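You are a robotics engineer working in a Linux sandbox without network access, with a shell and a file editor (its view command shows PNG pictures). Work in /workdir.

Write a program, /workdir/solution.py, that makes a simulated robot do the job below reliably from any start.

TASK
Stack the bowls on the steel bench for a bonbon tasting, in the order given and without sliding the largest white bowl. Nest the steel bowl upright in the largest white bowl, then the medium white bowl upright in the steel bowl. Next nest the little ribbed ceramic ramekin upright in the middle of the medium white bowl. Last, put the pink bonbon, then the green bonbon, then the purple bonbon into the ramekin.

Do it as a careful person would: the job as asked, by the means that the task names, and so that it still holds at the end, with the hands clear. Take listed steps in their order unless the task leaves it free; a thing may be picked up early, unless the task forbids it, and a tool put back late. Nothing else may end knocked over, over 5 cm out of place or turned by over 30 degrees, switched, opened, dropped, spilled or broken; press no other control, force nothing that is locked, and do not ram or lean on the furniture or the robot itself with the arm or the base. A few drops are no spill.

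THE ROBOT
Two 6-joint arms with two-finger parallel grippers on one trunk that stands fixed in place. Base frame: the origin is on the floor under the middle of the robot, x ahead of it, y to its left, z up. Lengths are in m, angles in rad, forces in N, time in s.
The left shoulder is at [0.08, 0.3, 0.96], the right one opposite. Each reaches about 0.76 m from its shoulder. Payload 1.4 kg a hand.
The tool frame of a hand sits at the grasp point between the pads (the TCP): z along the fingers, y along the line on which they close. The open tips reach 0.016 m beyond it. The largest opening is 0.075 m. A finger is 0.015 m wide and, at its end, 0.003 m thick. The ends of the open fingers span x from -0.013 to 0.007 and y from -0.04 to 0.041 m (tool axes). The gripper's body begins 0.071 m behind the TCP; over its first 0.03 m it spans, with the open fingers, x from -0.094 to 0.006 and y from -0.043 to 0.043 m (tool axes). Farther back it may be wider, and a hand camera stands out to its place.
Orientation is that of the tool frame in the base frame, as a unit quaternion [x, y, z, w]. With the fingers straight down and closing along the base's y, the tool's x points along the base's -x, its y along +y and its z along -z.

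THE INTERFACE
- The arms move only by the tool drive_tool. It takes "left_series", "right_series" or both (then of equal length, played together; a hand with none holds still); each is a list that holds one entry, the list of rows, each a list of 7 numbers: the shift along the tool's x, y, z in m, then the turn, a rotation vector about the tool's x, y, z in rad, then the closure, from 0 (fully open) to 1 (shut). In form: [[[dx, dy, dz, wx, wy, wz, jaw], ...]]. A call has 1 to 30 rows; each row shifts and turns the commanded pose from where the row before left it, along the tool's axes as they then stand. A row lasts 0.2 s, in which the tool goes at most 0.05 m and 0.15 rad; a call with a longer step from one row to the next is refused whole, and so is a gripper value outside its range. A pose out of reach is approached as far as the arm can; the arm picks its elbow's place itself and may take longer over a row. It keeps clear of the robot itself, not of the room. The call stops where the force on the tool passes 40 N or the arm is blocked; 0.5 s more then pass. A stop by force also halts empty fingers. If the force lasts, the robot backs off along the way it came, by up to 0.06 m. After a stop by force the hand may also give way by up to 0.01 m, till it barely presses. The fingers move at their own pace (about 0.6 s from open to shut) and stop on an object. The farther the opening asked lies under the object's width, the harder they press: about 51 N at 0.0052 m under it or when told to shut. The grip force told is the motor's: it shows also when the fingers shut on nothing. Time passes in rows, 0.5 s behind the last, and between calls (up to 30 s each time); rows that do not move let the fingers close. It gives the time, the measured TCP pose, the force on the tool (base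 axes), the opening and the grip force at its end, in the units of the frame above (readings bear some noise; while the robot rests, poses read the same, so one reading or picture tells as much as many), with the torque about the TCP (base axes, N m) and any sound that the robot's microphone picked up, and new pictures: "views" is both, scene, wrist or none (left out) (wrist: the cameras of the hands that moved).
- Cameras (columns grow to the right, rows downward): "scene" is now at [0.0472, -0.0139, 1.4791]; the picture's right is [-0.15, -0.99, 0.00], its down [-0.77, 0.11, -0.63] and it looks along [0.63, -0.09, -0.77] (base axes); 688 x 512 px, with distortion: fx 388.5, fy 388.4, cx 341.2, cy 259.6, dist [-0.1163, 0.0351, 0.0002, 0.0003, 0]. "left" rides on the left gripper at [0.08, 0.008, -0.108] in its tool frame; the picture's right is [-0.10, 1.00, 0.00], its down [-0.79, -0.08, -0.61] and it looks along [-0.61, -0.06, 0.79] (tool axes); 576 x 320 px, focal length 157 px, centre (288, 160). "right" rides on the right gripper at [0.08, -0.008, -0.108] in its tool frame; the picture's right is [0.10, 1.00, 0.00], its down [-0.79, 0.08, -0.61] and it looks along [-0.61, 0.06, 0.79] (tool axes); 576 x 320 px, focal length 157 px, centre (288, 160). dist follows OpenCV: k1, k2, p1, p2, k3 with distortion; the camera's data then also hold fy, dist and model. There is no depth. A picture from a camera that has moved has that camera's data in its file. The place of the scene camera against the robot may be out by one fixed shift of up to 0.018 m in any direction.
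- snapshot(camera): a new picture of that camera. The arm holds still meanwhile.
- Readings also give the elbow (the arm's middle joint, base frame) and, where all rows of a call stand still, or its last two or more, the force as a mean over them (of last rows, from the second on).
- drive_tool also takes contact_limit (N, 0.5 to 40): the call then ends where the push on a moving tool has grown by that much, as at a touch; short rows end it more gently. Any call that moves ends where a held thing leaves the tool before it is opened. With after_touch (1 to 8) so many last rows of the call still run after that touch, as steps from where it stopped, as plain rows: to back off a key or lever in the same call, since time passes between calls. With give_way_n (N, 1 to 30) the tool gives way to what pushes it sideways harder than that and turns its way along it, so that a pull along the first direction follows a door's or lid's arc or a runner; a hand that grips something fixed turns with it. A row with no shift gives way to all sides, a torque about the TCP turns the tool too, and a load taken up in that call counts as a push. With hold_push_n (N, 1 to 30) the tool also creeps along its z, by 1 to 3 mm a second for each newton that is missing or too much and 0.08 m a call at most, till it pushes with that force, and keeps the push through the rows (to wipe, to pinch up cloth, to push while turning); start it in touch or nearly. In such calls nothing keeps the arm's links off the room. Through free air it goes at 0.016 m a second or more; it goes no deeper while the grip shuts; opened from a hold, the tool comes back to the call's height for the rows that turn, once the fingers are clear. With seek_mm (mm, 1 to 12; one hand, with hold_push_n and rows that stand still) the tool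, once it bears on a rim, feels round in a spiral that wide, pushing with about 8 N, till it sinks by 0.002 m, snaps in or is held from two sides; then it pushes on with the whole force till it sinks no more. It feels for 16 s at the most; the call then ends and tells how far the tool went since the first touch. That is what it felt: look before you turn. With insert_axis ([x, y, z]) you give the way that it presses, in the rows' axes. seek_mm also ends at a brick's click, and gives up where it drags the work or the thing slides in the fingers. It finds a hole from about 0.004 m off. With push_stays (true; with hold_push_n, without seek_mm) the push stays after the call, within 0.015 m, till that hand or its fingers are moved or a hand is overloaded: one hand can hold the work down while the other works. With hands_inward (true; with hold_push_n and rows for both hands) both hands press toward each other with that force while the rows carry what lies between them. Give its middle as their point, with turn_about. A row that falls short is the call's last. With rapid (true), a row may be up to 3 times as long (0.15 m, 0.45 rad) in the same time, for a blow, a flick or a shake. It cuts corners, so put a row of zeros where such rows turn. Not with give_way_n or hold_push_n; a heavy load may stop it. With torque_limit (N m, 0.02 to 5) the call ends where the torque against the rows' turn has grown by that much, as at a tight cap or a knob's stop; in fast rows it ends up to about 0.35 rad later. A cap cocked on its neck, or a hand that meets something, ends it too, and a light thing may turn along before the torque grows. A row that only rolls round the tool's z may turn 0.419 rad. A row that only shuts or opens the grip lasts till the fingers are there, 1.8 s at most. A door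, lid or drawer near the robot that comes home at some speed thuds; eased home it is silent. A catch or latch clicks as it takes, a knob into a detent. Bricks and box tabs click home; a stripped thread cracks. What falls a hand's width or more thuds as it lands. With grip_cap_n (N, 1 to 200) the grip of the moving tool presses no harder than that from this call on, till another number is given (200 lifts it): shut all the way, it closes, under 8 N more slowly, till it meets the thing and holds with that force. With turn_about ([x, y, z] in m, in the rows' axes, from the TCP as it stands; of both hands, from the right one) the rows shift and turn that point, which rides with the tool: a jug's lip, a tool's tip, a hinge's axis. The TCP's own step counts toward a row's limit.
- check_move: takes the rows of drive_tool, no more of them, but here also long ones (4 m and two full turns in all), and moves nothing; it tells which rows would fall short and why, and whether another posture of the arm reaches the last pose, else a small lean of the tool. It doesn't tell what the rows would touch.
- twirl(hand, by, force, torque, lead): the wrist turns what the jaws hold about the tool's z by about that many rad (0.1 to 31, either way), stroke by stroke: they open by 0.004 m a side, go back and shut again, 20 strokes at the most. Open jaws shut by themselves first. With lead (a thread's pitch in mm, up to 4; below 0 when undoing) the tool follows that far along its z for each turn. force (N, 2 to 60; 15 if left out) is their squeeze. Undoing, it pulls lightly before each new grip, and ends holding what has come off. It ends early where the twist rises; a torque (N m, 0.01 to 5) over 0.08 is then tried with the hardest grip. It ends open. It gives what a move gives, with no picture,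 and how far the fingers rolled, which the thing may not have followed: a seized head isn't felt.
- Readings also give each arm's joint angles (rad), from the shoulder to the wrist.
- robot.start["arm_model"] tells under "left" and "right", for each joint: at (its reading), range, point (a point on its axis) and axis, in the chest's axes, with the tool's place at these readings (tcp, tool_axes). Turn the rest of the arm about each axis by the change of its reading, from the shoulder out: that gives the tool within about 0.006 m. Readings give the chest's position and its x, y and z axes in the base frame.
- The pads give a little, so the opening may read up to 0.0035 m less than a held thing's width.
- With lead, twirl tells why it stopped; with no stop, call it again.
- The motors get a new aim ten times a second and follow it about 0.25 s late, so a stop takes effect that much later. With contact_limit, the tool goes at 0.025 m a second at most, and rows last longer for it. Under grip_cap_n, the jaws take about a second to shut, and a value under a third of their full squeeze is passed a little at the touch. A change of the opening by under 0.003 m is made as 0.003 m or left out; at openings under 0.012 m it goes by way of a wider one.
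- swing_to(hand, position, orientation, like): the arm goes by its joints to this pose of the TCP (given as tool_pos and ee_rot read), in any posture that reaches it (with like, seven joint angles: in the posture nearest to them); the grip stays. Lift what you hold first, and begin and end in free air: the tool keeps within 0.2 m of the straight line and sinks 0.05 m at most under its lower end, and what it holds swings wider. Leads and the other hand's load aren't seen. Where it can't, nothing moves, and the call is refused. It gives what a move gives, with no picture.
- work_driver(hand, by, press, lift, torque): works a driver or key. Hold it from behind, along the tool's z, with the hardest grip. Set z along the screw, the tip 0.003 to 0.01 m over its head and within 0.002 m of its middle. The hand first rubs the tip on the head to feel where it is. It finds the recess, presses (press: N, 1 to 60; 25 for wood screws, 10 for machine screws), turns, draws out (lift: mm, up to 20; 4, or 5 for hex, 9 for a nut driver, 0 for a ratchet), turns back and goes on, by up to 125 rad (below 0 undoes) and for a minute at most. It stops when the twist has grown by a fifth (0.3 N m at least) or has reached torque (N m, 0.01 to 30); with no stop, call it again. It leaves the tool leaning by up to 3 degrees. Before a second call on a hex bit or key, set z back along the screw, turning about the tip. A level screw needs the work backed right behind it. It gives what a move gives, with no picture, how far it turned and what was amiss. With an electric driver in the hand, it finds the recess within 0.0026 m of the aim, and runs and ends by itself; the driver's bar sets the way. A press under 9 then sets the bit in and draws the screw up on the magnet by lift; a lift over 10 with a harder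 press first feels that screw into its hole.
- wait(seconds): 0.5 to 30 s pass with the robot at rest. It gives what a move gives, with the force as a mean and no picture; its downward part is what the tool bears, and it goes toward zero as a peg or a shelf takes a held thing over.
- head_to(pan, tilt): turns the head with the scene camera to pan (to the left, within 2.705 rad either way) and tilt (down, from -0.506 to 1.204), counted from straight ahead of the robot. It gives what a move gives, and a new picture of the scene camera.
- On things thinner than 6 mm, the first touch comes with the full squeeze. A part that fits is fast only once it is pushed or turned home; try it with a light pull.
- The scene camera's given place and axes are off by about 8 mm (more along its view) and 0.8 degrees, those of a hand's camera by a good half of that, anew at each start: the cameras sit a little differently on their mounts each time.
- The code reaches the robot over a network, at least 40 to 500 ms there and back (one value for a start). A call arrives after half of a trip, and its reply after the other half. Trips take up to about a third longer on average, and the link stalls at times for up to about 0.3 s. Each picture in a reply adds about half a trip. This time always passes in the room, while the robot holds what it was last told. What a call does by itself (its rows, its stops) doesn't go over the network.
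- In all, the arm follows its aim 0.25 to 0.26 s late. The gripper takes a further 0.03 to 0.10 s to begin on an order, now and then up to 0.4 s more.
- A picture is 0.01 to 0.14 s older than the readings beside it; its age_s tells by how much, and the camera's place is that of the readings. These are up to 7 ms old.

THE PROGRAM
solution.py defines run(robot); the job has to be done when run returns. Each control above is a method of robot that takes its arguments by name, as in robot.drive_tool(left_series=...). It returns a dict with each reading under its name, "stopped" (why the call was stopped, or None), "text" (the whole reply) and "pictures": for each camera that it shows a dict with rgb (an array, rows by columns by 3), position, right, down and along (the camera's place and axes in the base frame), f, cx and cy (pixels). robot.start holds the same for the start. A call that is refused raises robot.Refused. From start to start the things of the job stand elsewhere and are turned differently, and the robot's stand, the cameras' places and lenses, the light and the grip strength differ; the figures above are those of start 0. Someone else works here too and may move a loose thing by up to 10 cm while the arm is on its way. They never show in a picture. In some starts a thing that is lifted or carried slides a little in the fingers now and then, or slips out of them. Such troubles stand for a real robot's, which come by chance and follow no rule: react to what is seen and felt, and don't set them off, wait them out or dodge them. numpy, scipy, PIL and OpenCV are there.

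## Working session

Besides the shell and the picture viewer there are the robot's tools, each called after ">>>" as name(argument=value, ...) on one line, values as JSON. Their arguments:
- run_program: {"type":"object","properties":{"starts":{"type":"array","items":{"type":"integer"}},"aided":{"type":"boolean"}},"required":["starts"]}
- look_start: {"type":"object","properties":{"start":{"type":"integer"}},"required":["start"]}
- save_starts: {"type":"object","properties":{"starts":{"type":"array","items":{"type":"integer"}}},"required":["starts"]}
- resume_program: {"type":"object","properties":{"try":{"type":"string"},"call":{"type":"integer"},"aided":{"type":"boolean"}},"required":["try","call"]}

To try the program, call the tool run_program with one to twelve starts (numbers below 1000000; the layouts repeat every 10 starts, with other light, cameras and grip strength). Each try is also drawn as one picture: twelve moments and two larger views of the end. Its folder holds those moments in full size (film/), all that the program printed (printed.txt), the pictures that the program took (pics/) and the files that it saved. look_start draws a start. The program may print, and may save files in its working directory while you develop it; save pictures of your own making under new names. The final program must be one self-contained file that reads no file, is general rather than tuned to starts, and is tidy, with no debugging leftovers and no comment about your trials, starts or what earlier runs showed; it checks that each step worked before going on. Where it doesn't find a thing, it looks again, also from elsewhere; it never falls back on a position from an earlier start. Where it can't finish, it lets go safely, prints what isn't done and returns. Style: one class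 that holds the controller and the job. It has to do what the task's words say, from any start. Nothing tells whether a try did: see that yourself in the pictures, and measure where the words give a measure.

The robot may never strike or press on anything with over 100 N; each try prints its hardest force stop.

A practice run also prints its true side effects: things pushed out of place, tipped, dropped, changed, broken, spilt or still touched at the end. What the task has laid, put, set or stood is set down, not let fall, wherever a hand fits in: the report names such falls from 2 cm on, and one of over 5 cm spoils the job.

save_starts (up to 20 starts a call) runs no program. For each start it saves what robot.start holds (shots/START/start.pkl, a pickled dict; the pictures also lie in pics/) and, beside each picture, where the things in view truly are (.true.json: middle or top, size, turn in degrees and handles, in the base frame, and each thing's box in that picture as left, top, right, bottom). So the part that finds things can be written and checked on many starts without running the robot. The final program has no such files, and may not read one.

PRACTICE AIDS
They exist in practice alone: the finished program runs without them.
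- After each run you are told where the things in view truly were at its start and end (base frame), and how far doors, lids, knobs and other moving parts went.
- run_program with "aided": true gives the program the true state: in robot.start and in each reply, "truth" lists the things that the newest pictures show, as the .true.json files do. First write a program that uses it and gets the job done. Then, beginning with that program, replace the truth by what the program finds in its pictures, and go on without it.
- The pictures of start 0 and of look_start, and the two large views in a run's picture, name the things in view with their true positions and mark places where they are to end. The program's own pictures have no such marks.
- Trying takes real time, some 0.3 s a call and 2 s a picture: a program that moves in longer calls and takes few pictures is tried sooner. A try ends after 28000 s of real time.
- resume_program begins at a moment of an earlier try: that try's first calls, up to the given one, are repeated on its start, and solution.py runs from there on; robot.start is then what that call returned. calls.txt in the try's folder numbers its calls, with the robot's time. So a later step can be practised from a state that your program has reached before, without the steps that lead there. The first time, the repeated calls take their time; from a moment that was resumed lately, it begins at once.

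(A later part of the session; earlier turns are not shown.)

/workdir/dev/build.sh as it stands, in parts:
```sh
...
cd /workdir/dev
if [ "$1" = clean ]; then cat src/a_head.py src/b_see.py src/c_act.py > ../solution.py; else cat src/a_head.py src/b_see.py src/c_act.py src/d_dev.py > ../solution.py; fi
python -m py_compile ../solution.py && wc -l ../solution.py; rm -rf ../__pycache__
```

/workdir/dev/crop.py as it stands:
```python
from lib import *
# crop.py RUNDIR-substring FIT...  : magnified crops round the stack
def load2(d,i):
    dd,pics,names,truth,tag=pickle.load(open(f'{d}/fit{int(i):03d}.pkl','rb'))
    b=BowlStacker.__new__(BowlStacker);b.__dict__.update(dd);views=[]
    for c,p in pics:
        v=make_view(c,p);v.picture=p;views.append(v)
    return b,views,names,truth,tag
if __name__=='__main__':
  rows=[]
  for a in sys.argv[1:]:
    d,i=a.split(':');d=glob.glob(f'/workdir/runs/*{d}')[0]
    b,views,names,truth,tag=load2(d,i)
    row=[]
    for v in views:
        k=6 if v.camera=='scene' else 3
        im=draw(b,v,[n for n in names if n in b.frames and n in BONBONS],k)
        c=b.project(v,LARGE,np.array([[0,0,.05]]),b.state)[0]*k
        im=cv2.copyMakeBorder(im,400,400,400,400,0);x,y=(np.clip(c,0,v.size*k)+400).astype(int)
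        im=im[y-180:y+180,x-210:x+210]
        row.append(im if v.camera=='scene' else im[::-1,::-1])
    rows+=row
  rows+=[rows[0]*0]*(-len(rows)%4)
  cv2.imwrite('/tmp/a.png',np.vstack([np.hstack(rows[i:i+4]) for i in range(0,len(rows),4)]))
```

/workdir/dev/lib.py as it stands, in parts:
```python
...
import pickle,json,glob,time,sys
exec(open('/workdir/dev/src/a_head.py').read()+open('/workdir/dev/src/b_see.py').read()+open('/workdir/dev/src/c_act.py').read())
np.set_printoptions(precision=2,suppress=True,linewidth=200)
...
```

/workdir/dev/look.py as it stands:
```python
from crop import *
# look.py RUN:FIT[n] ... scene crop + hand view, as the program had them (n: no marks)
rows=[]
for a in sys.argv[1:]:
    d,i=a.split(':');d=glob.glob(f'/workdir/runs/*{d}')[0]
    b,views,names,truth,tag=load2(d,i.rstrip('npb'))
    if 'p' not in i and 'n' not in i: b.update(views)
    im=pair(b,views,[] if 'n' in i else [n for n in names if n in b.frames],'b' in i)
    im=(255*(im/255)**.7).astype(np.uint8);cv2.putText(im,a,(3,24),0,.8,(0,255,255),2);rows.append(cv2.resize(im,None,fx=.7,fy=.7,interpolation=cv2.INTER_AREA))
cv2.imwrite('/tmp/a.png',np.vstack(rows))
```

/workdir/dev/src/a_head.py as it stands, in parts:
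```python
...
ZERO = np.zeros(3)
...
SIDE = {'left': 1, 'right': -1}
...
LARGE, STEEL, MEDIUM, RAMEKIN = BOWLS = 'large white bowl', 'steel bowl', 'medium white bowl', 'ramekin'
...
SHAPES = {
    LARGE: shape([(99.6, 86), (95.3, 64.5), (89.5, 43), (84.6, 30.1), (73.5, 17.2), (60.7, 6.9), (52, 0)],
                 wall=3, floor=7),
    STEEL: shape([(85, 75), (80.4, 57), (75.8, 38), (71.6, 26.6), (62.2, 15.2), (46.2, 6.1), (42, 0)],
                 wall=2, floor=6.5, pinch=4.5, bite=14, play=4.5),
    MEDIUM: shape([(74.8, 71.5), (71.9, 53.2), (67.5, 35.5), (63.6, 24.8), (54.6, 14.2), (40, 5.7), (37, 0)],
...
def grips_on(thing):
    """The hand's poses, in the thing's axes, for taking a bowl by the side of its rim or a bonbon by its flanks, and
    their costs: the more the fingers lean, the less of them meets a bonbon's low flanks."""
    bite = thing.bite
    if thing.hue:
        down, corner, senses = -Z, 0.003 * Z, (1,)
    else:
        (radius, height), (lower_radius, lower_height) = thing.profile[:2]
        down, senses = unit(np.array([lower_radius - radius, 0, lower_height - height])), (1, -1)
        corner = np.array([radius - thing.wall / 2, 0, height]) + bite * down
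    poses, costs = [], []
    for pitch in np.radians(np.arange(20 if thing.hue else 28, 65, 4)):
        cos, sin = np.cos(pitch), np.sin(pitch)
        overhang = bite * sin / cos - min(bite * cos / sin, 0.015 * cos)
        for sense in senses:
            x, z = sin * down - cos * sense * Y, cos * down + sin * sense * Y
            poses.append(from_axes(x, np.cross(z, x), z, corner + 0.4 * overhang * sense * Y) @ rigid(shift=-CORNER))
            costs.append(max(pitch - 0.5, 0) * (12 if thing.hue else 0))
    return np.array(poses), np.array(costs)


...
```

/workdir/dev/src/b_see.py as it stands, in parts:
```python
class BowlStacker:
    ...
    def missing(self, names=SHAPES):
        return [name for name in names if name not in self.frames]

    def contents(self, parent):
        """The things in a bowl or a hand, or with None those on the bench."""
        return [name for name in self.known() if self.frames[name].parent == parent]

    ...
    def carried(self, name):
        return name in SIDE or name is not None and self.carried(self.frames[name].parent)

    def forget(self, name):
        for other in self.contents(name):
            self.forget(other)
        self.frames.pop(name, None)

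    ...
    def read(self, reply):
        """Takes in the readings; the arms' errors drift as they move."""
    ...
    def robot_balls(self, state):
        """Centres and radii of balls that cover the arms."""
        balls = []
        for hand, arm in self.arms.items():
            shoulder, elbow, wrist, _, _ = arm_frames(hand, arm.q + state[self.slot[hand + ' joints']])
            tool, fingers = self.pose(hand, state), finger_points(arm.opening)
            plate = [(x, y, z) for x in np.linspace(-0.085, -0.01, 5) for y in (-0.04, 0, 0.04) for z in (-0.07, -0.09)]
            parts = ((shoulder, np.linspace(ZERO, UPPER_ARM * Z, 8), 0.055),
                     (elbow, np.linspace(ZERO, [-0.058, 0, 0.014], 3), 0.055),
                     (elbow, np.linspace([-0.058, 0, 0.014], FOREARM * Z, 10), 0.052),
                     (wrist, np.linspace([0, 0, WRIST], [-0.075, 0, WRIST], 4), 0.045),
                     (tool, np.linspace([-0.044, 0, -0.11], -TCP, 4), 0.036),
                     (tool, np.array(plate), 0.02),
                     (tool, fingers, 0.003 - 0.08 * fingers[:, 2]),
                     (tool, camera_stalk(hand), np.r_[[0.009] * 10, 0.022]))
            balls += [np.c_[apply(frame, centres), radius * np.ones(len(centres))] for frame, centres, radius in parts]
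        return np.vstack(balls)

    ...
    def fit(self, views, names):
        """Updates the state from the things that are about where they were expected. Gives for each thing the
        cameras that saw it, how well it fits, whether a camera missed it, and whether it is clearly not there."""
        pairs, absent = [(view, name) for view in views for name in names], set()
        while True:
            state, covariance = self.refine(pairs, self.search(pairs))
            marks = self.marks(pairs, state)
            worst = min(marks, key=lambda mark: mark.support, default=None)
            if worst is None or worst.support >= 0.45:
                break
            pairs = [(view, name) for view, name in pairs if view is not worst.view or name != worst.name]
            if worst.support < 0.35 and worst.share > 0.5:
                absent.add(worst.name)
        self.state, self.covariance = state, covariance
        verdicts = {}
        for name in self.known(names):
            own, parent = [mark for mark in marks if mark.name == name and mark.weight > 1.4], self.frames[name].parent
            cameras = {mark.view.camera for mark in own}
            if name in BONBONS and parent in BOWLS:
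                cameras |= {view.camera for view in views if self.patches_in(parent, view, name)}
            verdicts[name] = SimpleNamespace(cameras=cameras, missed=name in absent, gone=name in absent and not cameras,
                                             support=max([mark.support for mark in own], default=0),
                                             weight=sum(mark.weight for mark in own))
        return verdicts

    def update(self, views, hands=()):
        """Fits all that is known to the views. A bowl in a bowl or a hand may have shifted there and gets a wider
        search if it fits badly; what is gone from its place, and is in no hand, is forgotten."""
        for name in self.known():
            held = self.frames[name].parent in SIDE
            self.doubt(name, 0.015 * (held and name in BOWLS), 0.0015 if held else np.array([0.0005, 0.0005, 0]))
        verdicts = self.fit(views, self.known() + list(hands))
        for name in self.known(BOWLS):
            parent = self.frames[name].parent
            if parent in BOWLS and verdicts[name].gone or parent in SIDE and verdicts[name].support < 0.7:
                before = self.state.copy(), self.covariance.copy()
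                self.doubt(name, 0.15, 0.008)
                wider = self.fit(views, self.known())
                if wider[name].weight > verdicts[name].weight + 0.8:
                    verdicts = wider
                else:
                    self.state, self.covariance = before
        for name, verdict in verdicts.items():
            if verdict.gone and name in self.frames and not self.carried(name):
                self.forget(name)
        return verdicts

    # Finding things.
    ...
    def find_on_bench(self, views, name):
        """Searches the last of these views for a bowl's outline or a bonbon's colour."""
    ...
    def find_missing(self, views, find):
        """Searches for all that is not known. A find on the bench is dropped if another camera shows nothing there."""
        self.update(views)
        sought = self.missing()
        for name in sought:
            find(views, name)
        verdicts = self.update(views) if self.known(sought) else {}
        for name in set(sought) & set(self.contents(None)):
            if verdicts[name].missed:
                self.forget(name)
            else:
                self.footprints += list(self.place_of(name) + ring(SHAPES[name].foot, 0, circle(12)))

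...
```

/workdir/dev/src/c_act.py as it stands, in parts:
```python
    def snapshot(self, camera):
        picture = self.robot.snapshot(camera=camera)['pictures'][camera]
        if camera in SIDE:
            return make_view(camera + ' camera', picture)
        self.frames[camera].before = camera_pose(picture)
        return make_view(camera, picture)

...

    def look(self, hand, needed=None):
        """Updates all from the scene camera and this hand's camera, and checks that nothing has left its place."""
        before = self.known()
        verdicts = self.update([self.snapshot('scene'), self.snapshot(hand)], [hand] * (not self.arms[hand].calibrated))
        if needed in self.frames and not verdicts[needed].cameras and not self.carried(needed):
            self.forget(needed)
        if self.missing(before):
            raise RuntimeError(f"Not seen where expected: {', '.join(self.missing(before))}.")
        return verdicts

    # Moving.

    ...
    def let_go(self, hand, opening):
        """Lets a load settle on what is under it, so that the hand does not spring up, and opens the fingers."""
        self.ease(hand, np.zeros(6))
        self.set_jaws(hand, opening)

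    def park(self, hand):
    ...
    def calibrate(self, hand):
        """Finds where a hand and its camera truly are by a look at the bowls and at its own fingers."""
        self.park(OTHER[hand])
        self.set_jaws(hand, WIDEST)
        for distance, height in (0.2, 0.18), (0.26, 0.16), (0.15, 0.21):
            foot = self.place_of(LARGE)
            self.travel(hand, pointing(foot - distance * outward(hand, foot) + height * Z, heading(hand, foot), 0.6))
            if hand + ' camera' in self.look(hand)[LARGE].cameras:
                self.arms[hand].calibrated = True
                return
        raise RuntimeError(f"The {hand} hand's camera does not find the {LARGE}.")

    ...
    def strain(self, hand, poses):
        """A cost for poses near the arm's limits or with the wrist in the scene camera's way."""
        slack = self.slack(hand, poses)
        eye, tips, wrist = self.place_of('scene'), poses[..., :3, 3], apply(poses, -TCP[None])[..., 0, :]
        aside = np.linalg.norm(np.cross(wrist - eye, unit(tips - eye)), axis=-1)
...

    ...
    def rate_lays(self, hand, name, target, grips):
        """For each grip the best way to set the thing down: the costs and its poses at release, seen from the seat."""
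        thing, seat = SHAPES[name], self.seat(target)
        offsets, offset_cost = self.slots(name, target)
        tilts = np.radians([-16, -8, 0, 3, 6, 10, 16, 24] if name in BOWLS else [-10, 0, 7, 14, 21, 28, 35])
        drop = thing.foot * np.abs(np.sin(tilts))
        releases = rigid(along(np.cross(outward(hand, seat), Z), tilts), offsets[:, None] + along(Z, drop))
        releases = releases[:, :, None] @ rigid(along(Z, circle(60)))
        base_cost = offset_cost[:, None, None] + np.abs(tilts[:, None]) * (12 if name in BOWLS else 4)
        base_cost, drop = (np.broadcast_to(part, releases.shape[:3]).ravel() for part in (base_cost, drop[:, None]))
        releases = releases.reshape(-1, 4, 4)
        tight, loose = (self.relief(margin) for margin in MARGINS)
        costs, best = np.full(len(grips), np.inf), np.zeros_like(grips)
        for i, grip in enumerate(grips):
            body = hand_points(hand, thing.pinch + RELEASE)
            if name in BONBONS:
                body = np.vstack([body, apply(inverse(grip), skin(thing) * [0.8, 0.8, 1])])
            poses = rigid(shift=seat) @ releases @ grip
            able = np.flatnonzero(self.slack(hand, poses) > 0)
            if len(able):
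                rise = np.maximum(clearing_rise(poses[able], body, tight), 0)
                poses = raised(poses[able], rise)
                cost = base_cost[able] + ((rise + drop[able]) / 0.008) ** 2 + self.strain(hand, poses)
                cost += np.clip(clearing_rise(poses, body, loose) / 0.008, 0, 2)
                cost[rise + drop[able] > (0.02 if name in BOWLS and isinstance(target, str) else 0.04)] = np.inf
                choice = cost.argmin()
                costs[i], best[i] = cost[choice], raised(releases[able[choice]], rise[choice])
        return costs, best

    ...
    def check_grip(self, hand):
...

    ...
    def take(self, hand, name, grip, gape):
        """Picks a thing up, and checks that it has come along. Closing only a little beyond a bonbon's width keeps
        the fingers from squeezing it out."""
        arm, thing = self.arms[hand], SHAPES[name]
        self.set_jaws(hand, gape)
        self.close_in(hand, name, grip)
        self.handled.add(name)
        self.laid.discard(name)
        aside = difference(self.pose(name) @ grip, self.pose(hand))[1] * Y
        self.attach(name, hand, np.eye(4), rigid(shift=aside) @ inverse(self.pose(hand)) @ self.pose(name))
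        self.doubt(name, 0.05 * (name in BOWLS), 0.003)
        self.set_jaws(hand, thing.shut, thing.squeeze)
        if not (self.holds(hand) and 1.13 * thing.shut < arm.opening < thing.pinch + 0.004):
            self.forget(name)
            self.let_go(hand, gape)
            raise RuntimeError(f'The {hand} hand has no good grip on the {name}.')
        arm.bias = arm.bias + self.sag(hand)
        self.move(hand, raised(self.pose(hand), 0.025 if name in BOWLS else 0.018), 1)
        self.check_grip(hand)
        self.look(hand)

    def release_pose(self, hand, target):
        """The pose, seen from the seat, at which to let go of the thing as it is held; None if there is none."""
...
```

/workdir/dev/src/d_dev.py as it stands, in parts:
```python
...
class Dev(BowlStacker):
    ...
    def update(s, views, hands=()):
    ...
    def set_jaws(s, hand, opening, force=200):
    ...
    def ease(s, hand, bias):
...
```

>>> run_program(starts=[1,4], aided=true)

```text
start 1: the program ran to its end; ended at 453 s after 283 calls; force stops 0; side effects: none; picture: runs/012_start1/film.png
truly, at the start (base frame, m): mixing bowl middle [0.711, -0.399, 0.938], turned -163.0 degrees; mixing bowl middle [0.69, -0.06, 0.943], turned 0.0 degrees; weighing bowl middle [0.746, 0.182, 0.935], turned 87.0 degrees; ramekin middle [0.657, 0.369, 0.923], turned -126.0 degrees; heart bonbon middle [0.59, -0.182, 0.907], turned 0.0 degrees; pointed bonbon middle [0.566, 0.141, 0.912], turned -48.0 degrees; domed bonbon middle [0.627, 0.132, 0.909], turned 29.0 degrees; round bonbon middle [0.65, 0.48, 0.91], turned 0.0 degrees
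truly, at the end (base frame, m): mixing bowl middle [0.687, -0.063, 0.945], turned -144.0 degrees; mixing bowl middle [0.686, -0.06, 0.943], turned -1.0 degrees; weighing bowl middle [0.682, -0.062, 0.949], turned 72.0 degrees; ramekin middle [0.682, -0.062, 0.944], turned -145.0 degrees; heart bonbon middle [0.689, -0.046, 0.936], turned -16.0 degrees; pointed bonbon middle [0.69, -0.084, 0.941], turned -50.0 degrees; round bonbon middle [0.65, 0.48, 0.91], turned 0.0 degrees

start 4: the program ran to its end; ended at 375 s after 247 calls; force stops 0; side effects: none; picture: runs/012_start4/film.png
truly, at the start (base frame, m): mixing bowl middle [0.625, -0.5, 0.938], turned 163.0 degrees; mixing bowl middle [0.64, -0.16, 0.943], turned 0.0 degrees; weighing bowl middle [0.668, 0.123, 0.935], turned 118.0 degrees; ramekin middle [0.7, 0.347, 0.923], turned -85.0 degrees; heart bonbon middle [0.521, -0.322, 0.907], turned 30.0 degrees; pointed bonbon middle [0.526, 0.072, 0.912], turned 126.0 degrees; domed bonbon middle [0.616, -0.02, 0.909], turned 172.0 degrees; domed bonbon middle [0.829, 0.285, 0.913], turned -100.0 degrees; domed bonbon middle [0.828, 0.347, 0.913], turned -105.0 degrees; domed bonbon middle [0.826, 0.411, 0.913], turned -92.0 degrees
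truly, at the end (base frame, m): mixing bowl middle [0.635, -0.158, 0.945], turned -162.0 degrees; mixing bowl middle [0.637, -0.16, 0.943], turned -1.0 degrees; weighing bowl middle [0.635, -0.157, 0.949], turned 116.0 degrees; ramekin middle [0.621, 0.093, 0.923], turned -127.0 degrees; heart bonbon middle [0.521, -0.322, 0.907], turned 30.0 degrees; pointed bonbon middle [0.526, 0.072, 0.912], turned 126.0 degrees; domed bonbon middle [0.616, -0.02, 0.909], turned 172.0 degrees; round bonbon middle [0.6, 0.38, 0.91], turned 0.0 degrees
```

```bash
cd /workdir/dev; python summ.py 12; grep CLOSED ../runs/012_start1/dev.txt | cut -c12-; grep -v "    move\|    jaws\|let go\|release\|ease" ../runs/012_start4/dev.txt | cut -c1-200 | tail -32
```

```text
S1: | f3 ste.r57 o3.7 h4t0 LAR-4+0@f10 | f12 med.l64 o3.9 h5t0 | f21 ram.l60 o6.4 h17t6 | f29 pin.r28 o27.4/6.5 h21t35 | f38 gre.l40 o25.5/5.5 h37t35 | f46 pur.l36 o26.2/4.4 h35t28 {unseen: purple.} PEERin_bowls {real 1615 cpu 46 robot 453}
S4: | f3 ste.r57 o3.0 h5t0 LAR-3+0@f10 | f12 med.l64 o2.2 h7t6 | f20 ram.l60 o7.0 >bench h1t0 | f28 ram.r60 {unseen: pink.} | f33 ram.r60 {unseen: pink.} | f38 ram.r60 {unseen: pink.} | f43 ram.r60 {unseen: pink.} | f48 ram.r60 {unseen: pink.} | f53 ram.r60 {unseen: pink.} | f58 ram.r60 {unseen: pink.} {Not done: the ramekin is not in the medium white bowl.} {Not done: the pink is not in the ramekin.} {Not done: the green is not in the ramekin.} {Not done: the purple is not in the ramekin.} {real 1410 cpu 44 robot 375}
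]     CLOSED IN along 1.0 side 0.9 up 1.9
]     CLOSED IN along -1.3 side 1.3 up -0.2
]     CLOSED IN along -1.0 side 1.6 up 0.6
]     CLOSED IN along -0.2 side -0.0 up 4.7
]     CLOSED IN along -0.9 side 1.3 up -0.1
]     CLOSED IN along -0.8 side 0.1 up 1.7
[191   266s] GO ON
[195   280s]   fit46 lar 92 ste 80 med 77 ram 98 gre 100 pur 100 | ram err [-1.9  0.5  0.1] tilt 0/0 rel [-16.0 253.0 -20.0] lar [ 637.0 -160.0]
[195   280s]   fit47 lar 92 ste 80 med 80 ram 98 pin 100 gre 100 pur 100 | ram err [-1.9  0.5  0.1] tilt 0/0 rel [-16.0 253.0 -20.0] lar [ 637.0 -160.0]
[195   280s] TAKE right ramekin pitch 60 gape 0.032
[200   291s]   fit48 lar 94/- ste 89/- med 68/- ram 100/89 gre 100/- | ram err [-1.6  0.7  0.1] tilt 0/0 rel [-16.0 253.0 -20.0] lar [ 637.0 -160.0]
[204   294s]   fit49 lar 96/- ste 78/- med 79/- ram -/83 pin 0x/- gre 100/100 | ram err [-1.6  0.5  0.1] tilt 0/0 rel [-16.0 253.0 -20.0] lar [ 637.0 -160.0]
[210   300s]   fit50 lar 95/- ste 76/- med 91/- ram -/77 pin 0x/- GONE gre 100/0x | ram err [-1.4  0.2  0.1] tilt 0/0 rel [-16.0 253.0 -20.0] lar [ 637.0 -160.0]
Not seen where expected: pink bonbon.
[210   300s] GO ON
[214   313s]   fit51 lar 91 ste 81 med 77 ram 95 gre 100 pur 100 | ram err [-1.7  0.4  0.0] tilt 0/0 rel [-16.0 253.0 -20.0] lar [ 637.0 -160.0]
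[214   313s]   fit52 lar 91 ste 81 med 81 ram 98 pin 100 gre 100 pur 100 | ram err [-1.8  0.5  0.0] tilt 0/0 rel [-16.0 253.0 -20.0] lar [ 637.0 -160.0]
[214   313s] TAKE right ramekin pitch 60 gape 0.032
[219   325s]   fit53 lar 91/- ste 85/- med 68/- ram 100/83 gre 100/- | ram err [-1.3  0.7  0.0] tilt 0/0 rel [-16.0 253.0 -20.0] lar [ 637.0 -160.0]
[223   328s]   fit54 lar 94/- ste 73/- med 76/- ram -/82 pin 0x/- gre 100/100 | ram err [-1.4  0.5  0.0] tilt 0/0 rel [-16.0 253.0 -20.0] lar [ 637.0 -160.0]
[227   331s]   fit55 lar 95/- ste 78/- med 91/- ram -/79 pin 0x/- GONE gre 100/0x | ram err [-1.6  0.5  0.0] tilt 0/0 rel [-16.0 253.0 -20.0] lar [ 637.0 -160.0]
Not seen where expected: pink bonbon.
[227   331s] GO ON
[231   344s]   fit56 lar 92 ste 80 med 77 ram 100 gre 100 pur 100 | ram err [-1.7  0.4  0.0] tilt 0/0 rel [-16.0 253.0 -20.0] lar [ 637.0 -160.0]
[231   344s]   fit57 lar 92 ste 80 med 81 ram 100 pin 100 gre 100 pur 100 | ram err [-1.7  0.4  0.0] tilt 0/0 rel [-16.0 253.0 -20.0] lar [ 637.0 -160.0]
[231   344s] TAKE right ramekin pitch 60 gape 0.032
[236   356s]   fit58 lar 91/- ste 85/- med 74/- ram 93/84 gre 100/- | ram err [-1.4  0.7  0.0] tilt 0/0 rel [-16.0 253.0 -20.0] lar [ 637.0 -160.0]
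[240   359s]   fit59 lar 96/- ste 76/- med 76/- ram -/77 pin 0x/- gre 100/100 | ram err [-1.3  0.5 -0.0] tilt 0/0 rel [-16.0 253.0 -20.0] lar [ 637.0 -160.0]
[243   362s]   fit60 lar 93/- ste 80/- med 91/- ram -/77 pin 0x/- GONE gre 100/0x | ram err [-1.6  0.5 -0.0] tilt 0/0 rel [-16.0 253.0 -20.0] lar [ 637.0 -160.0]
Not seen where expected: pink bonbon.
[243   362s] GO ON
[247   375s]   fit61 lar 92 ste 79 med 78 ram 100 gre 100 pur 100 | ram err [-1.6  0.4 -0.0] tilt 0/0 rel [-16.0 253.0 -20.0] lar [ 637.0 -160.0]
[247   375s]   fit62 lar 93 ste 80 med 81 ram 100 pin 100 gre 100 pur 100 | ram err [-1.6  0.4 -0.0] tilt 0/0 rel [-16.0 253.0 -20.0] lar [ 637.0 -160.0]
Not done: the ramekin is not in the medium white bowl.
Not done: the pink bonbon is not in the ramekin.
Not done: the green bonbon is not in the ramekin.
Not done: the purple bonbon is not in the ramekin.
real 1410 cpu 44 robot 375
```

```bash
cd /workdir/dev; grep "release\|TAKE\|LAY" ../runs/012_start1/dev.txt | tail -15 | cut -c12-; tail -12 ../runs/012_start1/dev.txt | cut -c1-200;  python look.py 012_start4:60b 012_start1:55
```

```text
] TAKE right pink bonbon pitch 28 gape 0.046
] LAY right pink bonbon ramekin
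]   release cost 10.3 at [ 9.0 15.0 14.1] tilt 28
]   release cost 13.4 at [ 9.0 15.0 20.7] tilt 35
]   release cost 13.2 at [ 9.0 15.0 20.8] tilt 35
] TAKE left green bonbon pitch 40 gape 0.046
] LAY left green bonbon ramekin
]   release cost 25.3 at [ 18.0 -12.0  37.0] tilt 35
]   release cost 25.2 at [ 18.0 -12.0  37.0] tilt 35
]   release cost 25.0 at [ 18.0 -12.0  36.9] tilt 35
] TAKE left purple bonbon pitch 36 gape 0.046
] LAY left purple bonbon ramekin
]   release cost 23.5 at [-18.0  -6.0  35.5] tilt 28
]   release cost 23.5 at [-18.0  -3.0  34.9] tilt 28
]   release cost 23.4 at [-18.0  -3.0  34.8] tilt 28
[273   417s]   fit53 lar 84/75 ste 84/14x med 85/74 ram 56/76 pin 100/- gre 0x/- | pur err [1.0 2.6 1.2] tilt 0/0 rel [-22.0  -9.0  -5.0] lar [686.0 -60.0]
Not seen where expected: purple bonbon.
[273   417s] GO ON
[274   421s]     move l to [ 625.5  -24.4 1100.8] miss [ 0.1  0.2 -1.5] 0.2deg lean 3 calls 1 bias [  0 -14  22 -14   1   0]
[276   431s]     move l to [ 250.0  550.0 1100.0] miss [-1.9 -0.2 -3.9] 0.2deg lean 0 calls 2 bias [  2 -10   9  -8   0   1]
[277   431s]   fit54 lar 85 ste 87 med 88 ram 62 pin 100 gre 0x
[277   431s] PEER in_bowls right
[279   440s]     move r to [ 670.7  -52.3 1090.6] miss [-0.1 -1.0  1.9] 0.2deg lean 26 calls 2 bias [ 0 -4  4 -5  0 -1]
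[281   440s]   fit55 lar 94/87 ste 79/53 med 88/77 ram 54/90 pin 100/100 gre 0x/0x
[281   440s]   fit56 lar 94/88 ste 79/59 med 88/79 ram 54/90 pin 100/100 gre 0x/0x pur -/100 | pur err [3.1 2.1 1.4] tilt 0/0 rel [-22.0  -9.0  -5.0] lar [686.0 -60.0]
[283   453s]     move r to [ 250.0 -550.0 1100.0] miss [ 0.7  0.5 -1.5] 0.4deg lean 0 calls 2 bias [-2 -2 -2  1 -1 -5]
real 1615 cpu 46 robot 453
```

View /tmp/a.png

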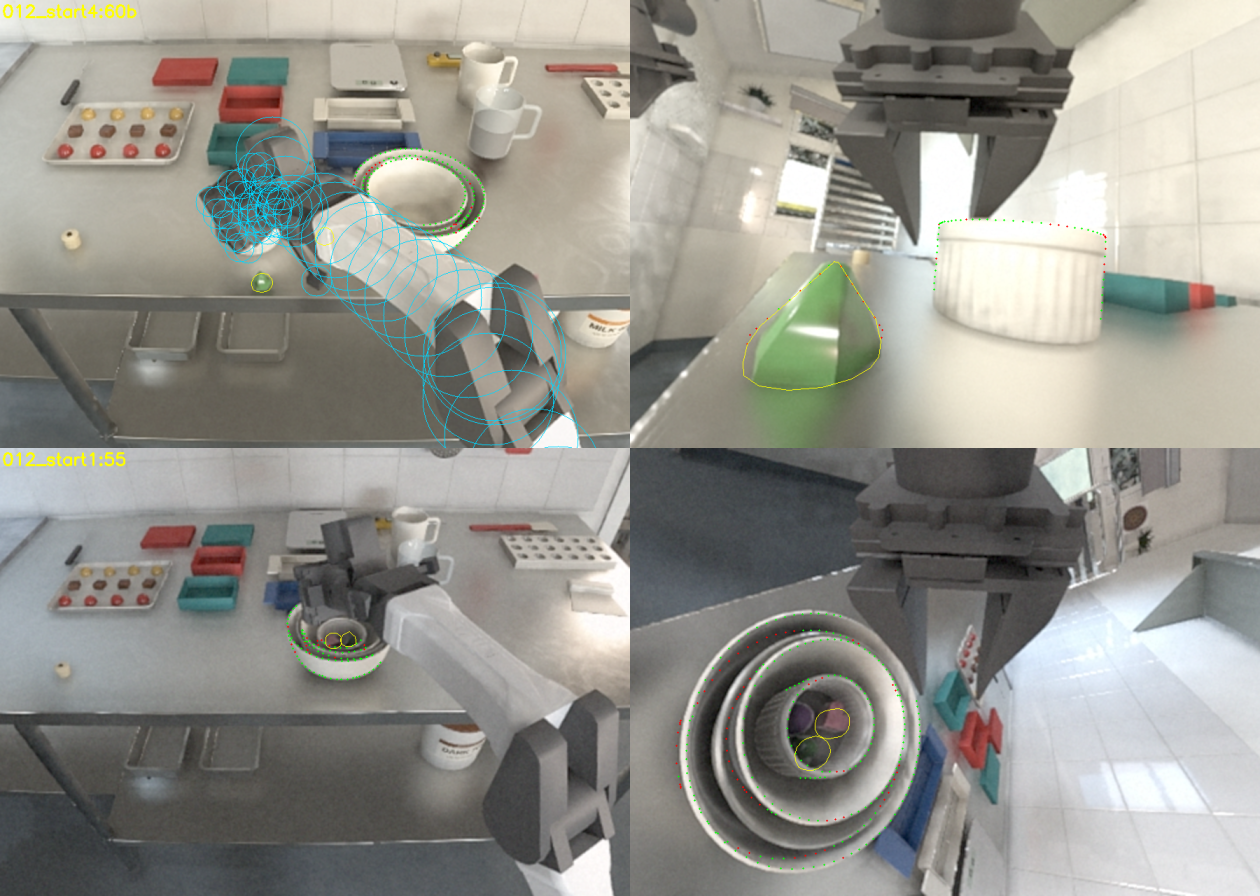

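```bash
cd /workdir/dev; grep -h "let go, m\|ease, m" ../runs/012_start[14]/dev.txt | cut -c16- | paste -sd' ' | cut -c1-900; cat > ed.py <<'E'
def sub(path, pairs):
    s=open(path).read()
    for a,b in pairs:
        assert s.count(a)==1,(path,a,s.count(a))
        s=s.replace(a,b)
    open(path,'w').write(s)
def cut(path,a,b,new):
    s=open(path).read();i=s.index(a);j=s.index(b,i) if b else len(s);open(path,'w').write(s[:i]+new+s[j:])
A,B,C,D=('/workdir/dev/src/'+n for n in('a_head.py','b_see.py','c_act.py','d_dev.py'))
E
python - <<'E'
from ed import *
sub(A,[('costs.append(max(pitch - 0.5, 0) * (12 if thing.hue else 0))','costs.append(12 * max(pitch - 0.5, 0) * (1 - thing.profile[0, 0] / thing.radius))'),
("the less of them meets a bonbon's low flanks.","the less of them meets a tapering bonbon's low flanks.")])
sub(B,[('(elbow, np.linspace(ZERO, [-0.058, 0, 0.014], 3), 0.055)','(elbow, np.linspace(ZERO, [-0.058, 0, 0.014], 3), 0.068)'),
('''        search if it fits badly; what is gone from its place, and is in no hand, is forgotten."""''','''        search if it fits badly."""'''),
('''        for name, verdict in verdicts.items():
            if verdict.gone and name in self.frames and not self.carried(name):
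                self.forget(name)
        return verdicts
''','''        return verdicts

    def forget_gone(self, verdicts, names):
        for name in names:
            if name in self.frames and verdicts[name].gone and not self.carried(name):
                self.forget(name)
'''),
('''        self.update(views)
        sought = self.missing()
''','''        self.forget_gone(self.update(views), SHAPES)
        sought = self.missing()
'''),
('''        for name in set(sought) & set(self.contents(None)):
            if verdicts[name].missed:
                self.forget(name)
            else:
                self.footprints''','''        self.forget_gone(verdicts, sought)
        for name in set(sought) & set(self.contents(None)):
            if verdicts[name].missed:
                self.forget(name)
            else:
                self.footprints'''),
])
cut(C,'    def look(','    # Moving.','''    def look(self, hand, needed):
        """Updates all from the scene camera and this hand's camera, and checks that the needed thing is in its place.
        Another thing that is not seen on the bench is sought there, and else taken to be hidden."""
        views = [self.snapshot('scene'), self.snapshot(hand)]
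        verdicts = self.update(views, [hand] * (not self.arms[hand].calibrated))
        if needed and (verdicts[needed].gone or not verdicts[needed].cameras and not any(map(self.held, SIDE))):
            self.forget(needed)
            raise RuntimeError(f'The {needed} is not seen where it was expected.')
        for name in self.contents(None):
            if verdicts[name].gone:
                frame, before = self.frames.pop(name), (self.state.copy(), self.covariance.copy())
                self.find_on_bench(views[:1], name)
                if name not in self.frames:
                    self.frames[name], (self.state, self.covariance) = frame, before
        return verdicts

''')
sub(C,[("self.look(hand)[LARGE].cameras","self.look(hand, LARGE)[LARGE].cameras"),
('''        self.check_grip(hand)
        self.look(hand)

''','''        self.check_grip(hand)
        self.look(hand, None)

'''),
('''            self.look(hand)
            if most''','''            self.look(hand, target if isinstance(target, str) else None)
            if most'''),
('''        """Lets a load settle on what is under it, so that the hand does not spring up, and opens the fingers."""
        self.ease(hand, np.zeros(6))
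        self.set_jaws(hand, opening)
''','''        """Opens the fingers. With half the bias for the load, the joints' friction holds the hand still both before
        and after."""
        self.ease(hand, self.arms[hand].bias / 2)
        self.set_jaws(hand, opening)
        self.arms[hand].bias = np.zeros(6)
'''),
('''                cost = base_cost[able] + ((rise + drop[able]) / 0.008) ** 2 + self.strain(hand, poses)
''','''                fall = rise + drop[able]
                cost = base_cost[able] + (fall / 0.008) ** 2 + (np.maximum(fall - 0.018, 0) / 0.005) ** 2
                cost += self.strain(hand, poses)
'''),
('cost[rise + drop[able] > (','cost[fall > ('),
])
E
grep -n "def look" -B3 -A18 src/c_act.py | head -5; ./build.sh
```

```text
  ease, moved [-1.3 -0.8 -3.9]   let go, moved [-0.1 -0.9 -1.2]   ease, moved [-1.6  1.1 -4.5]   let go, moved [-0.6  0.3 -3.0]   ease, moved [-2.0 -0.5 -3.1]   let go, moved [ 0.2 -0.6  5.4]   ease, moved [-0.3 -0.2 -0.0]   ease, moved [ 0.5 -0.4  0.2]   ease, moved [ 0.2 -0.9  0.1]   let go, moved [-0.4 -0.0 -0.1]   ease, moved [-0.1  0.5  0.4]   ease, moved [-0.2 -0.7  2.0]   let go, moved [-0.2 -0.6  2.0]   ease, moved [-0.6  0.1  1.6]   ease, moved [-0.0  0.0 -0.7]   let go, moved [-0.5 -0.8 -0.4]   ease, moved [-1.3 -0.1 -2.1]   let go, moved [ 0.3 -0.0  1.1]   ease, moved [-0.9  2.3 -4.7]   let go, moved [ 0.7  2.0 -2.7]   ease, moved [-3.0  0.2 -2.6]   let go, moved [-2.4  0.2 -2.2]
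46-            print(f'The {name} is not seen; it was let go in the {RAMEKIN} and shows nowhere else.')
47-            self.nest(name, RAMEKIN, -0.022 * X, 0.004)
48-
49:    def look(self, hand, needed):
50-        """Updates all from the scene camera and this hand's camera, and checks that the needed thing is in its place.
1421 ../solution.py
```

>>> run_program(starts=[0,1,2,3,4,5,6,7,8,9], aided=true)

```text
start 0: the program ran to its end; ended at 507 s after 275 calls; force stops 0; side effects: none; picture: runs/013_start0/film.png
truly, at the start (base frame, m): mixing bowl middle [0.594, -0.348, 0.938], turned 139.0 degrees; mixing bowl middle [0.581, -0.038, 0.943], turned -171.0 degrees; weighing bowl middle [0.64, 0.16, 0.935], turned 0.0 degrees; ramekin middle [0.61, 0.351, 0.923], turned 132.0 degrees; heart bonbon middle [0.544, -0.197, 0.907], turned -180.0 degrees; pointed bonbon middle [0.531, 0.236, 0.912], turned -146.0 degrees; domed bonbon middle [0.517, 0.135, 0.909], turned -129.0 degrees; round bonbon middle [0.6, 0.48, 0.91], turned 0.0 degrees; domed bonbon middle [0.829, 0.385, 0.913], turned -100.0 degrees; open gift box middle [0.84, 0.23, 0.916], turned -90.0 degrees
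truly, at the end (base frame, m): mixing bowl middle [0.584, -0.041, 0.945], turned 171.0 degrees; mixing bowl middle [0.58, -0.039, 0.943], turned -172.0 degrees; weighing bowl middle [0.585, -0.038, 0.949], turned -32.0 degrees; ramekin middle [0.586, -0.039, 0.944], turned 100.0 degrees; heart bonbon middle [0.59, -0.017, 0.936], turned -166.0 degrees; pointed bonbon middle [0.606, -0.044, 0.941], turned -125.0 degrees; domed bonbon middle [0.571, -0.046, 0.938], turned -149.0 degrees; round bonbon middle [0.6, 0.48, 0.91], turned 0.0 degrees

start 1: the program ran to its end; ended at 965 s after 520 calls; force stops 0; side effects: none; picture: runs/013_start1/film.png
truly, at the start (base frame, m): mixing bowl middle [0.711, -0.399, 0.938], turned -163.0 degrees; mixing bowl middle [0.69, -0.06, 0.943], turned 0.0 degrees; weighing bowl middle [0.746, 0.182, 0.935], turned 87.0 degrees; ramekin middle [0.657, 0.369, 0.923], turned -126.0 degrees; heart bonbon middle [0.59, -0.182, 0.907], turned 0.0 degrees; pointed bonbon middle [0.566, 0.141, 0.912], turned -48.0 degrees; domed bonbon middle [0.627, 0.132, 0.909], turned 29.0 degrees; round bonbon middle [0.65, 0.48, 0.91], turned 0.0 degrees
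truly, at the end (base frame, m): mixing bowl middle [0.69, -0.063, 0.945], turned -139.0 degrees; mixing bowl middle [0.688, -0.06, 0.943], turned -1.0 degrees; weighing bowl middle [0.689, -0.058, 0.949], turned 78.0 degrees; ramekin middle [0.69, -0.057, 0.944], turned -131.0 degrees; heart bonbon middle [0.706, -0.045, 0.936], turned -69.0 degrees; pointed bonbon middle [0.697, -0.07, 0.941], turned -68.0 degrees; domed bonbon middle [0.552, 0.007, 0.909], turned 14.0 degrees; round bonbon middle [0.65, 0.48, 0.91], turned 0.0 degrees

start 2: the program ran to its end; ended at 322 s after 205 calls; force stops 0; side effects: none; picture: runs/013_start2/film.png
truly, at the start (base frame, m): mixing bowl middle [0.687, -0.357, 0.938], turned 92.0 degrees; mixing bowl middle [0.64, -0.06, 0.943], turned 0.0 degrees; weighing bowl middle [0.685, 0.137, 0.935], turned -83.0 degrees; ramekin middle [0.565, 0.283, 0.923], turned 87.0 degrees; heart bonbon middle [0.515, -0.287, 0.907], turned -93.0 degrees; pointed bonbon middle [0.516, 0.179, 0.912], turned 179.0 degrees; domed bonbon middle [0.527, 0.072, 0.909], turned 162.0 degrees; round bonbon middle [0.6, 0.48, 0.91], turned 0.0 degrees; domed bonbon middle [0.829, 0.385, 0.913], turned -100.0 degrees; open gift box middle [0.84, 0.23, 0.916], turned -90.0 degrees
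truly, at the end (base frame, m): mixing bowl middle [0.64, -0.064, 0.945], turned 126.0 degrees; mixing bowl middle [0.637, -0.06, 0.943], turned -1.0 degrees; weighing bowl middle [0.642, -0.059, 0.949], turned -113.0 degrees; ramekin middle [0.642, -0.06, 0.944], turned 57.0 degrees; heart bonbon middle [0.648, -0.046, 0.936], turned -79.0 degrees; pointed bonbon middle [0.63, -0.008, 0.972], turned -176.0 degrees; domed bonbon middle [0.527, 0.072, 0.909], turned 162.0 degrees; round bonbon middle [0.6, 0.48, 0.91], turned 0.0 degrees

start 3: the program ran to its end; ended at 390 s after 273 calls; force stops 0; side effects: none; picture: runs/013_start3/film.png
truly, at the start (base frame, m): mixing bowl middle [0.675, -0.392, 0.938], turned 83.0 degrees; mixing bowl middle [0.584, -0.062, 0.943], turned 102.0 degrees; weighing bowl middle [0.64, 0.16, 0.935], turned 0.0 degrees; ramekin middle [0.587, 0.397, 0.923], turned -20.0 degrees; heart bonbon middle [0.601, -0.262, 0.907], turned 163.0 degrees; pointed bonbon middle [0.599, 0.286, 0.912], turned 10.0 degrees; domed bonbon middle [0.518, 0.139, 0.909], turned 81.0 degrees; round bonbon middle [0.6, 0.48, 0.91], turned 0.0 degrees; domed bonbon middle [0.829, 0.385, 0.913], turned -100.0 degrees
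truly, at the end (base frame, m): mixing bowl middle [0.589, -0.06, 0.945], turned 118.0 degrees; mixing bowl middle [0.584, -0.062, 0.943], turned 102.0 degrees; weighing bowl middle [0.585, -0.062, 0.949], turned -7.0 degrees; ramekin middle [0.585, -0.062, 0.944], turned -58.0 degrees; heart bonbon middle [0.589, -0.039, 0.936], turned -170.0 degrees; pointed bonbon middle [0.614, 0.044, 0.91], turned 65.0 degrees; domed bonbon middle [0.518, 0.139, 0.909], turned 81.0 degrees; round bonbon middle [0.6, 0.48, 0.91], turned 0.0 degrees

start 4: the program ran to its end; ended at 405 s after 307 calls; force stops 0; side effects: none; picture: runs/013_start4/film.png
truly, at the start (base frame, m): mixing bowl middle [0.625, -0.5, 0.938], turned 163.0 degrees; mixing bowl middle [0.64, -0.16, 0.943], turned 0.0 degrees; weighing bowl middle [0.668, 0.123, 0.935], turned 118.0 degrees; ramekin middle [0.7, 0.347, 0.923], turned -85.0 degrees; heart bonbon middle [0.521, -0.322, 0.907], turned 30.0 degrees; pointed bonbon middle [0.526, 0.072, 0.912], turned 126.0 degrees; domed bonbon middle [0.616, -0.02, 0.909], turned 172.0 degrees; domed bonbon middle [0.829, 0.285, 0.913], turned -100.0 degrees; domed bonbon middle [0.828, 0.347, 0.913], turned -105.0 degrees; domed bonbon middle [0.826, 0.411, 0.913], turned -92.0 degrees
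truly, at the end (base frame, m): mixing bowl middle [0.641, -0.159, 0.945], turned -169.0 degrees; mixing bowl middle [0.639, -0.16, 0.943], turned -1.0 degrees; weighing bowl middle [0.638, -0.154, 0.949], turned 110.0 degrees; ramekin middle [0.638, -0.154, 0.944], turned -135.0 degrees; heart bonbon middle [0.652, -0.139, 0.936], turned 42.0 degrees; pointed bonbon middle [0.656, -0.165, 0.941], turned 61.0 degrees; domed bonbon middle [0.609, -0.084, 0.993], turned 176.0 degrees; round bonbon middle [0.6, 0.38, 0.91], turned 0.0 degrees

start 5: the program ran to its end; ended at 427 s after 300 calls; force stops 0; side effects: bonbon pistachio broken; picture: runs/013_start5/film.png
truly, at the start (base frame, m): mixing bowl middle [0.582, -0.401, 0.938], turned -88.0 degrees; mixing bowl middle [0.64, -0.11, 0.943], turned 0.0 degrees; weighing bowl middle [0.67, 0.11, 0.935], turned -167.0 degrees; ramekin middle [0.678, 0.277, 0.923], turned 56.0 degrees; heart bonbon middle [0.531, -0.272, 0.907], turned 165.0 degrees; pointed bonbon middle [0.545, 0.321, 0.912], turned 10.0 degrees; domed bonbon middle [0.533, 0.119, 0.909], turned -101.0 degrees; round bonbon middle [0.6, 0.43, 0.91], turned 0.0 degrees; domed bonbon middle [0.829, 0.335, 0.913], turned -100.0 degrees; domed bonbon middle [0.828, 0.397, 0.913], turned -105.0 degrees
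truly, at the end (base frame, m): mixing bowl middle [0.637, -0.11, 0.945], turned -57.0 degrees; mixing bowl middle [0.637, -0.11, 0.943], turned -1.0 degrees; weighing bowl middle [0.635, -0.11, 0.949], turned -175.0 degrees; ramekin middle [0.636, -0.11, 0.944], turned 65.0 degrees; heart bonbon middle [0.647, -0.091, 0.936], turned 166.0 degrees; pointed bonbon middle [0.65, -0.128, 0.941], turned 78.0 degrees; domed bonbon middle [0.621, -0.127, 0.939], turned 119.0 degrees; round bonbon middle [0.6, 0.43, 0.91], turned 0.0 degrees

start 6: the program ran to its end; ended at 518 s after 361 calls; force stops 0; side effects: none; picture: runs/013_start6/film.png
truly, at the start (base frame, m): mixing bowl middle [0.677, -0.273, 0.938], turned -109.0 degrees; mixing bowl middle [0.64, -0.01, 0.943], turned 0.0 degrees; weighing bowl middle [0.67, 0.207, 0.935], turned 66.0 degrees; ramekin middle [0.61, 0.399, 0.923], turned 179.0 degrees; heart bonbon middle [0.633, -0.135, 0.907], turned 0.0 degrees; pointed bonbon middle [0.513, 0.17, 0.912], turned 179.0 degrees; domed bonbon middle [0.525, 0.124, 0.909], turned -177.0 degrees; round bonbon middle [0.6, 0.53, 0.91], turned 0.0 degrees; open gift box middle [0.84, 0.28, 0.916], turned -90.0 degrees
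truly, at the end (base frame, m): mixing bowl middle [0.643, -0.013, 0.945], turned -87.0 degrees; mixing bowl middle [0.637, -0.011, 0.943], turned -1.0 degrees; weighing bowl middle [0.644, -0.009, 0.949], turned 38.0 degrees; ramekin middle [0.643, -0.009, 0.944], turned 150.0 degrees; heart bonbon middle [0.657, 0.004, 0.936], turned -21.0 degrees; pointed bonbon middle [0.661, -0.023, 0.947], turned 137.0 degrees; domed bonbon middle [0.633, -0.017, 0.938], turned -93.0 degrees; round bonbon middle [0.6, 0.53, 0.91], turned 0.0 degrees
truly, parts that move: bench scale tare button slides from 0 (shut) to 2 (open) mm: -0 at the start, -0 to -0 on the way, -0 at the end

start 7: the program ran to its end; ended at 795 s after 525 calls; force stops 0; side effects: none; picture: runs/013_start7/film.png
truly, at the start (base frame, m): mixing bowl middle [0.707, -0.208, 0.938], turned -89.0 degrees; mixing bowl middle [0.69, -0.01, 0.943], turned 0.0 degrees; weighing bowl middle [0.722, 0.205, 0.935], turned -177.0 degrees; ramekin middle [0.74, 0.437, 0.923], turned -65.0 degrees; heart bonbon middle [0.575, -0.195, 0.907], turned 100.0 degrees; domed bonbon middle [0.565, 0.123, 0.909], turned -16.0 degrees; round bonbon middle [0.65, 0.53, 0.91], turned 0.0 degrees
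truly, at the end (base frame, m): mixing bowl middle [0.691, -0.018, 0.945], turned -74.0 degrees; mixing bowl middle [0.689, -0.011, 0.943], turned -1.0 degrees; weighing bowl middle [0.689, -0.014, 0.949], turned 169.0 degrees; ramekin middle [0.69, -0.014, 0.944], turned -117.0 degrees; heart bonbon middle [0.706, 0.002, 0.936], turned 57.0 degrees; pointed bonbon middle [0.688, -0.034, 0.941], turned 94.0 degrees; round bonbon middle [0.65, 0.53, 0.91], turned 0.0 degrees

start 8: the program ran to its end; ended at 914 s after 502 calls; force stops 0; side effects: bonbon blackcurrant broken; bonbon rose broken; picture: runs/013_start8/film.png
truly, at the start (base frame, m): mixing bowl middle [0.722, -0.327, 0.938], turned -11.0 degrees; mixing bowl middle [0.647, -0.088, 0.943], turned 173.0 degrees; weighing bowl middle [0.713, 0.152, 0.935], turned -87.0 degrees; ramekin middle [0.682, 0.343, 0.923], turned 148.0 degrees; heart bonbon middle [0.562, -0.251, 0.907], turned -98.0 degrees; pointed bonbon middle [0.568, 0.348, 0.912], turned -4.0 degrees; domed bonbon middle [0.598, 0.166, 0.909], turned -124.0 degrees; round bonbon middle [0.65, 0.48, 0.91], turned 0.0 degrees
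truly, at the end (base frame, m): mixing bowl middle [0.647, -0.088, 0.945], turned 32.0 degrees; mixing bowl middle [0.645, -0.089, 0.943], turned 172.0 degrees; weighing bowl middle [0.644, -0.085, 0.949], turned -104.0 degrees; ramekin middle [0.645, -0.085, 0.944], turned 122.0 degrees; heart bonbon middle [0.661, -0.087, 0.936], turned -174.0 degrees; pointed bonbon middle [0.649, -0.066, 0.948], turned -13.0 degrees; domed bonbon middle [0.565, 0.054, 0.91], turned -134.0 degrees; round bonbon middle [0.65, 0.48, 0.91], turned 0.0 degrees

start 9: the program ran to its end; ended at 682 s after 468 calls; force stops 0; side effects: none; picture: runs/013_start9/film.png
truly, at the start (base frame, m): mixing bowl middle [0.648, -0.429, 0.938], turned -72.0 degrees; mixing bowl middle [0.64, -0.11, 0.943], turned 0.0 degrees; weighing bowl middle [0.64, 0.11, 0.935], turned 0.0 degrees; ramekin middle [0.567, 0.324, 0.923], turned 75.0 degrees; heart bonbon middle [0.524, -0.238, 0.907], turned 177.0 degrees; pointed bonbon middle [0.634, 0.218, 0.912], turned -79.0 degrees; domed bonbon middle [0.517, 0.081, 0.909], turned -146.0 degrees; round bonbon middle [0.6, 0.43, 0.91], turned 0.0 degrees; domed bonbon middle [0.829, 0.335, 0.913], turned -100.0 degrees; domed bonbon middle [0.828, 0.397, 0.913], turned -105.0 degrees
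truly, at the end (base frame, m): mixing bowl middle [0.644, -0.11, 0.945], turned -46.0 degrees; mixing bowl middle [0.64, -0.109, 0.943], turned 0.0 degrees; weighing bowl middle [0.641, -0.113, 0.949], turned -11.0 degrees; ramekin middle [0.641, -0.112, 0.944], turned 5.0 degrees; heart bonbon middle [0.653, -0.092, 0.936], turned 172.0 degrees; pointed bonbon middle [0.653, -0.121, 0.941], turned 104.0 degrees; domed bonbon middle [0.621, -0.113, 0.938], turned 173.0 degrees; round bonbon middle [0.6, 0.43, 0.91], turned 0.0 degrees
```

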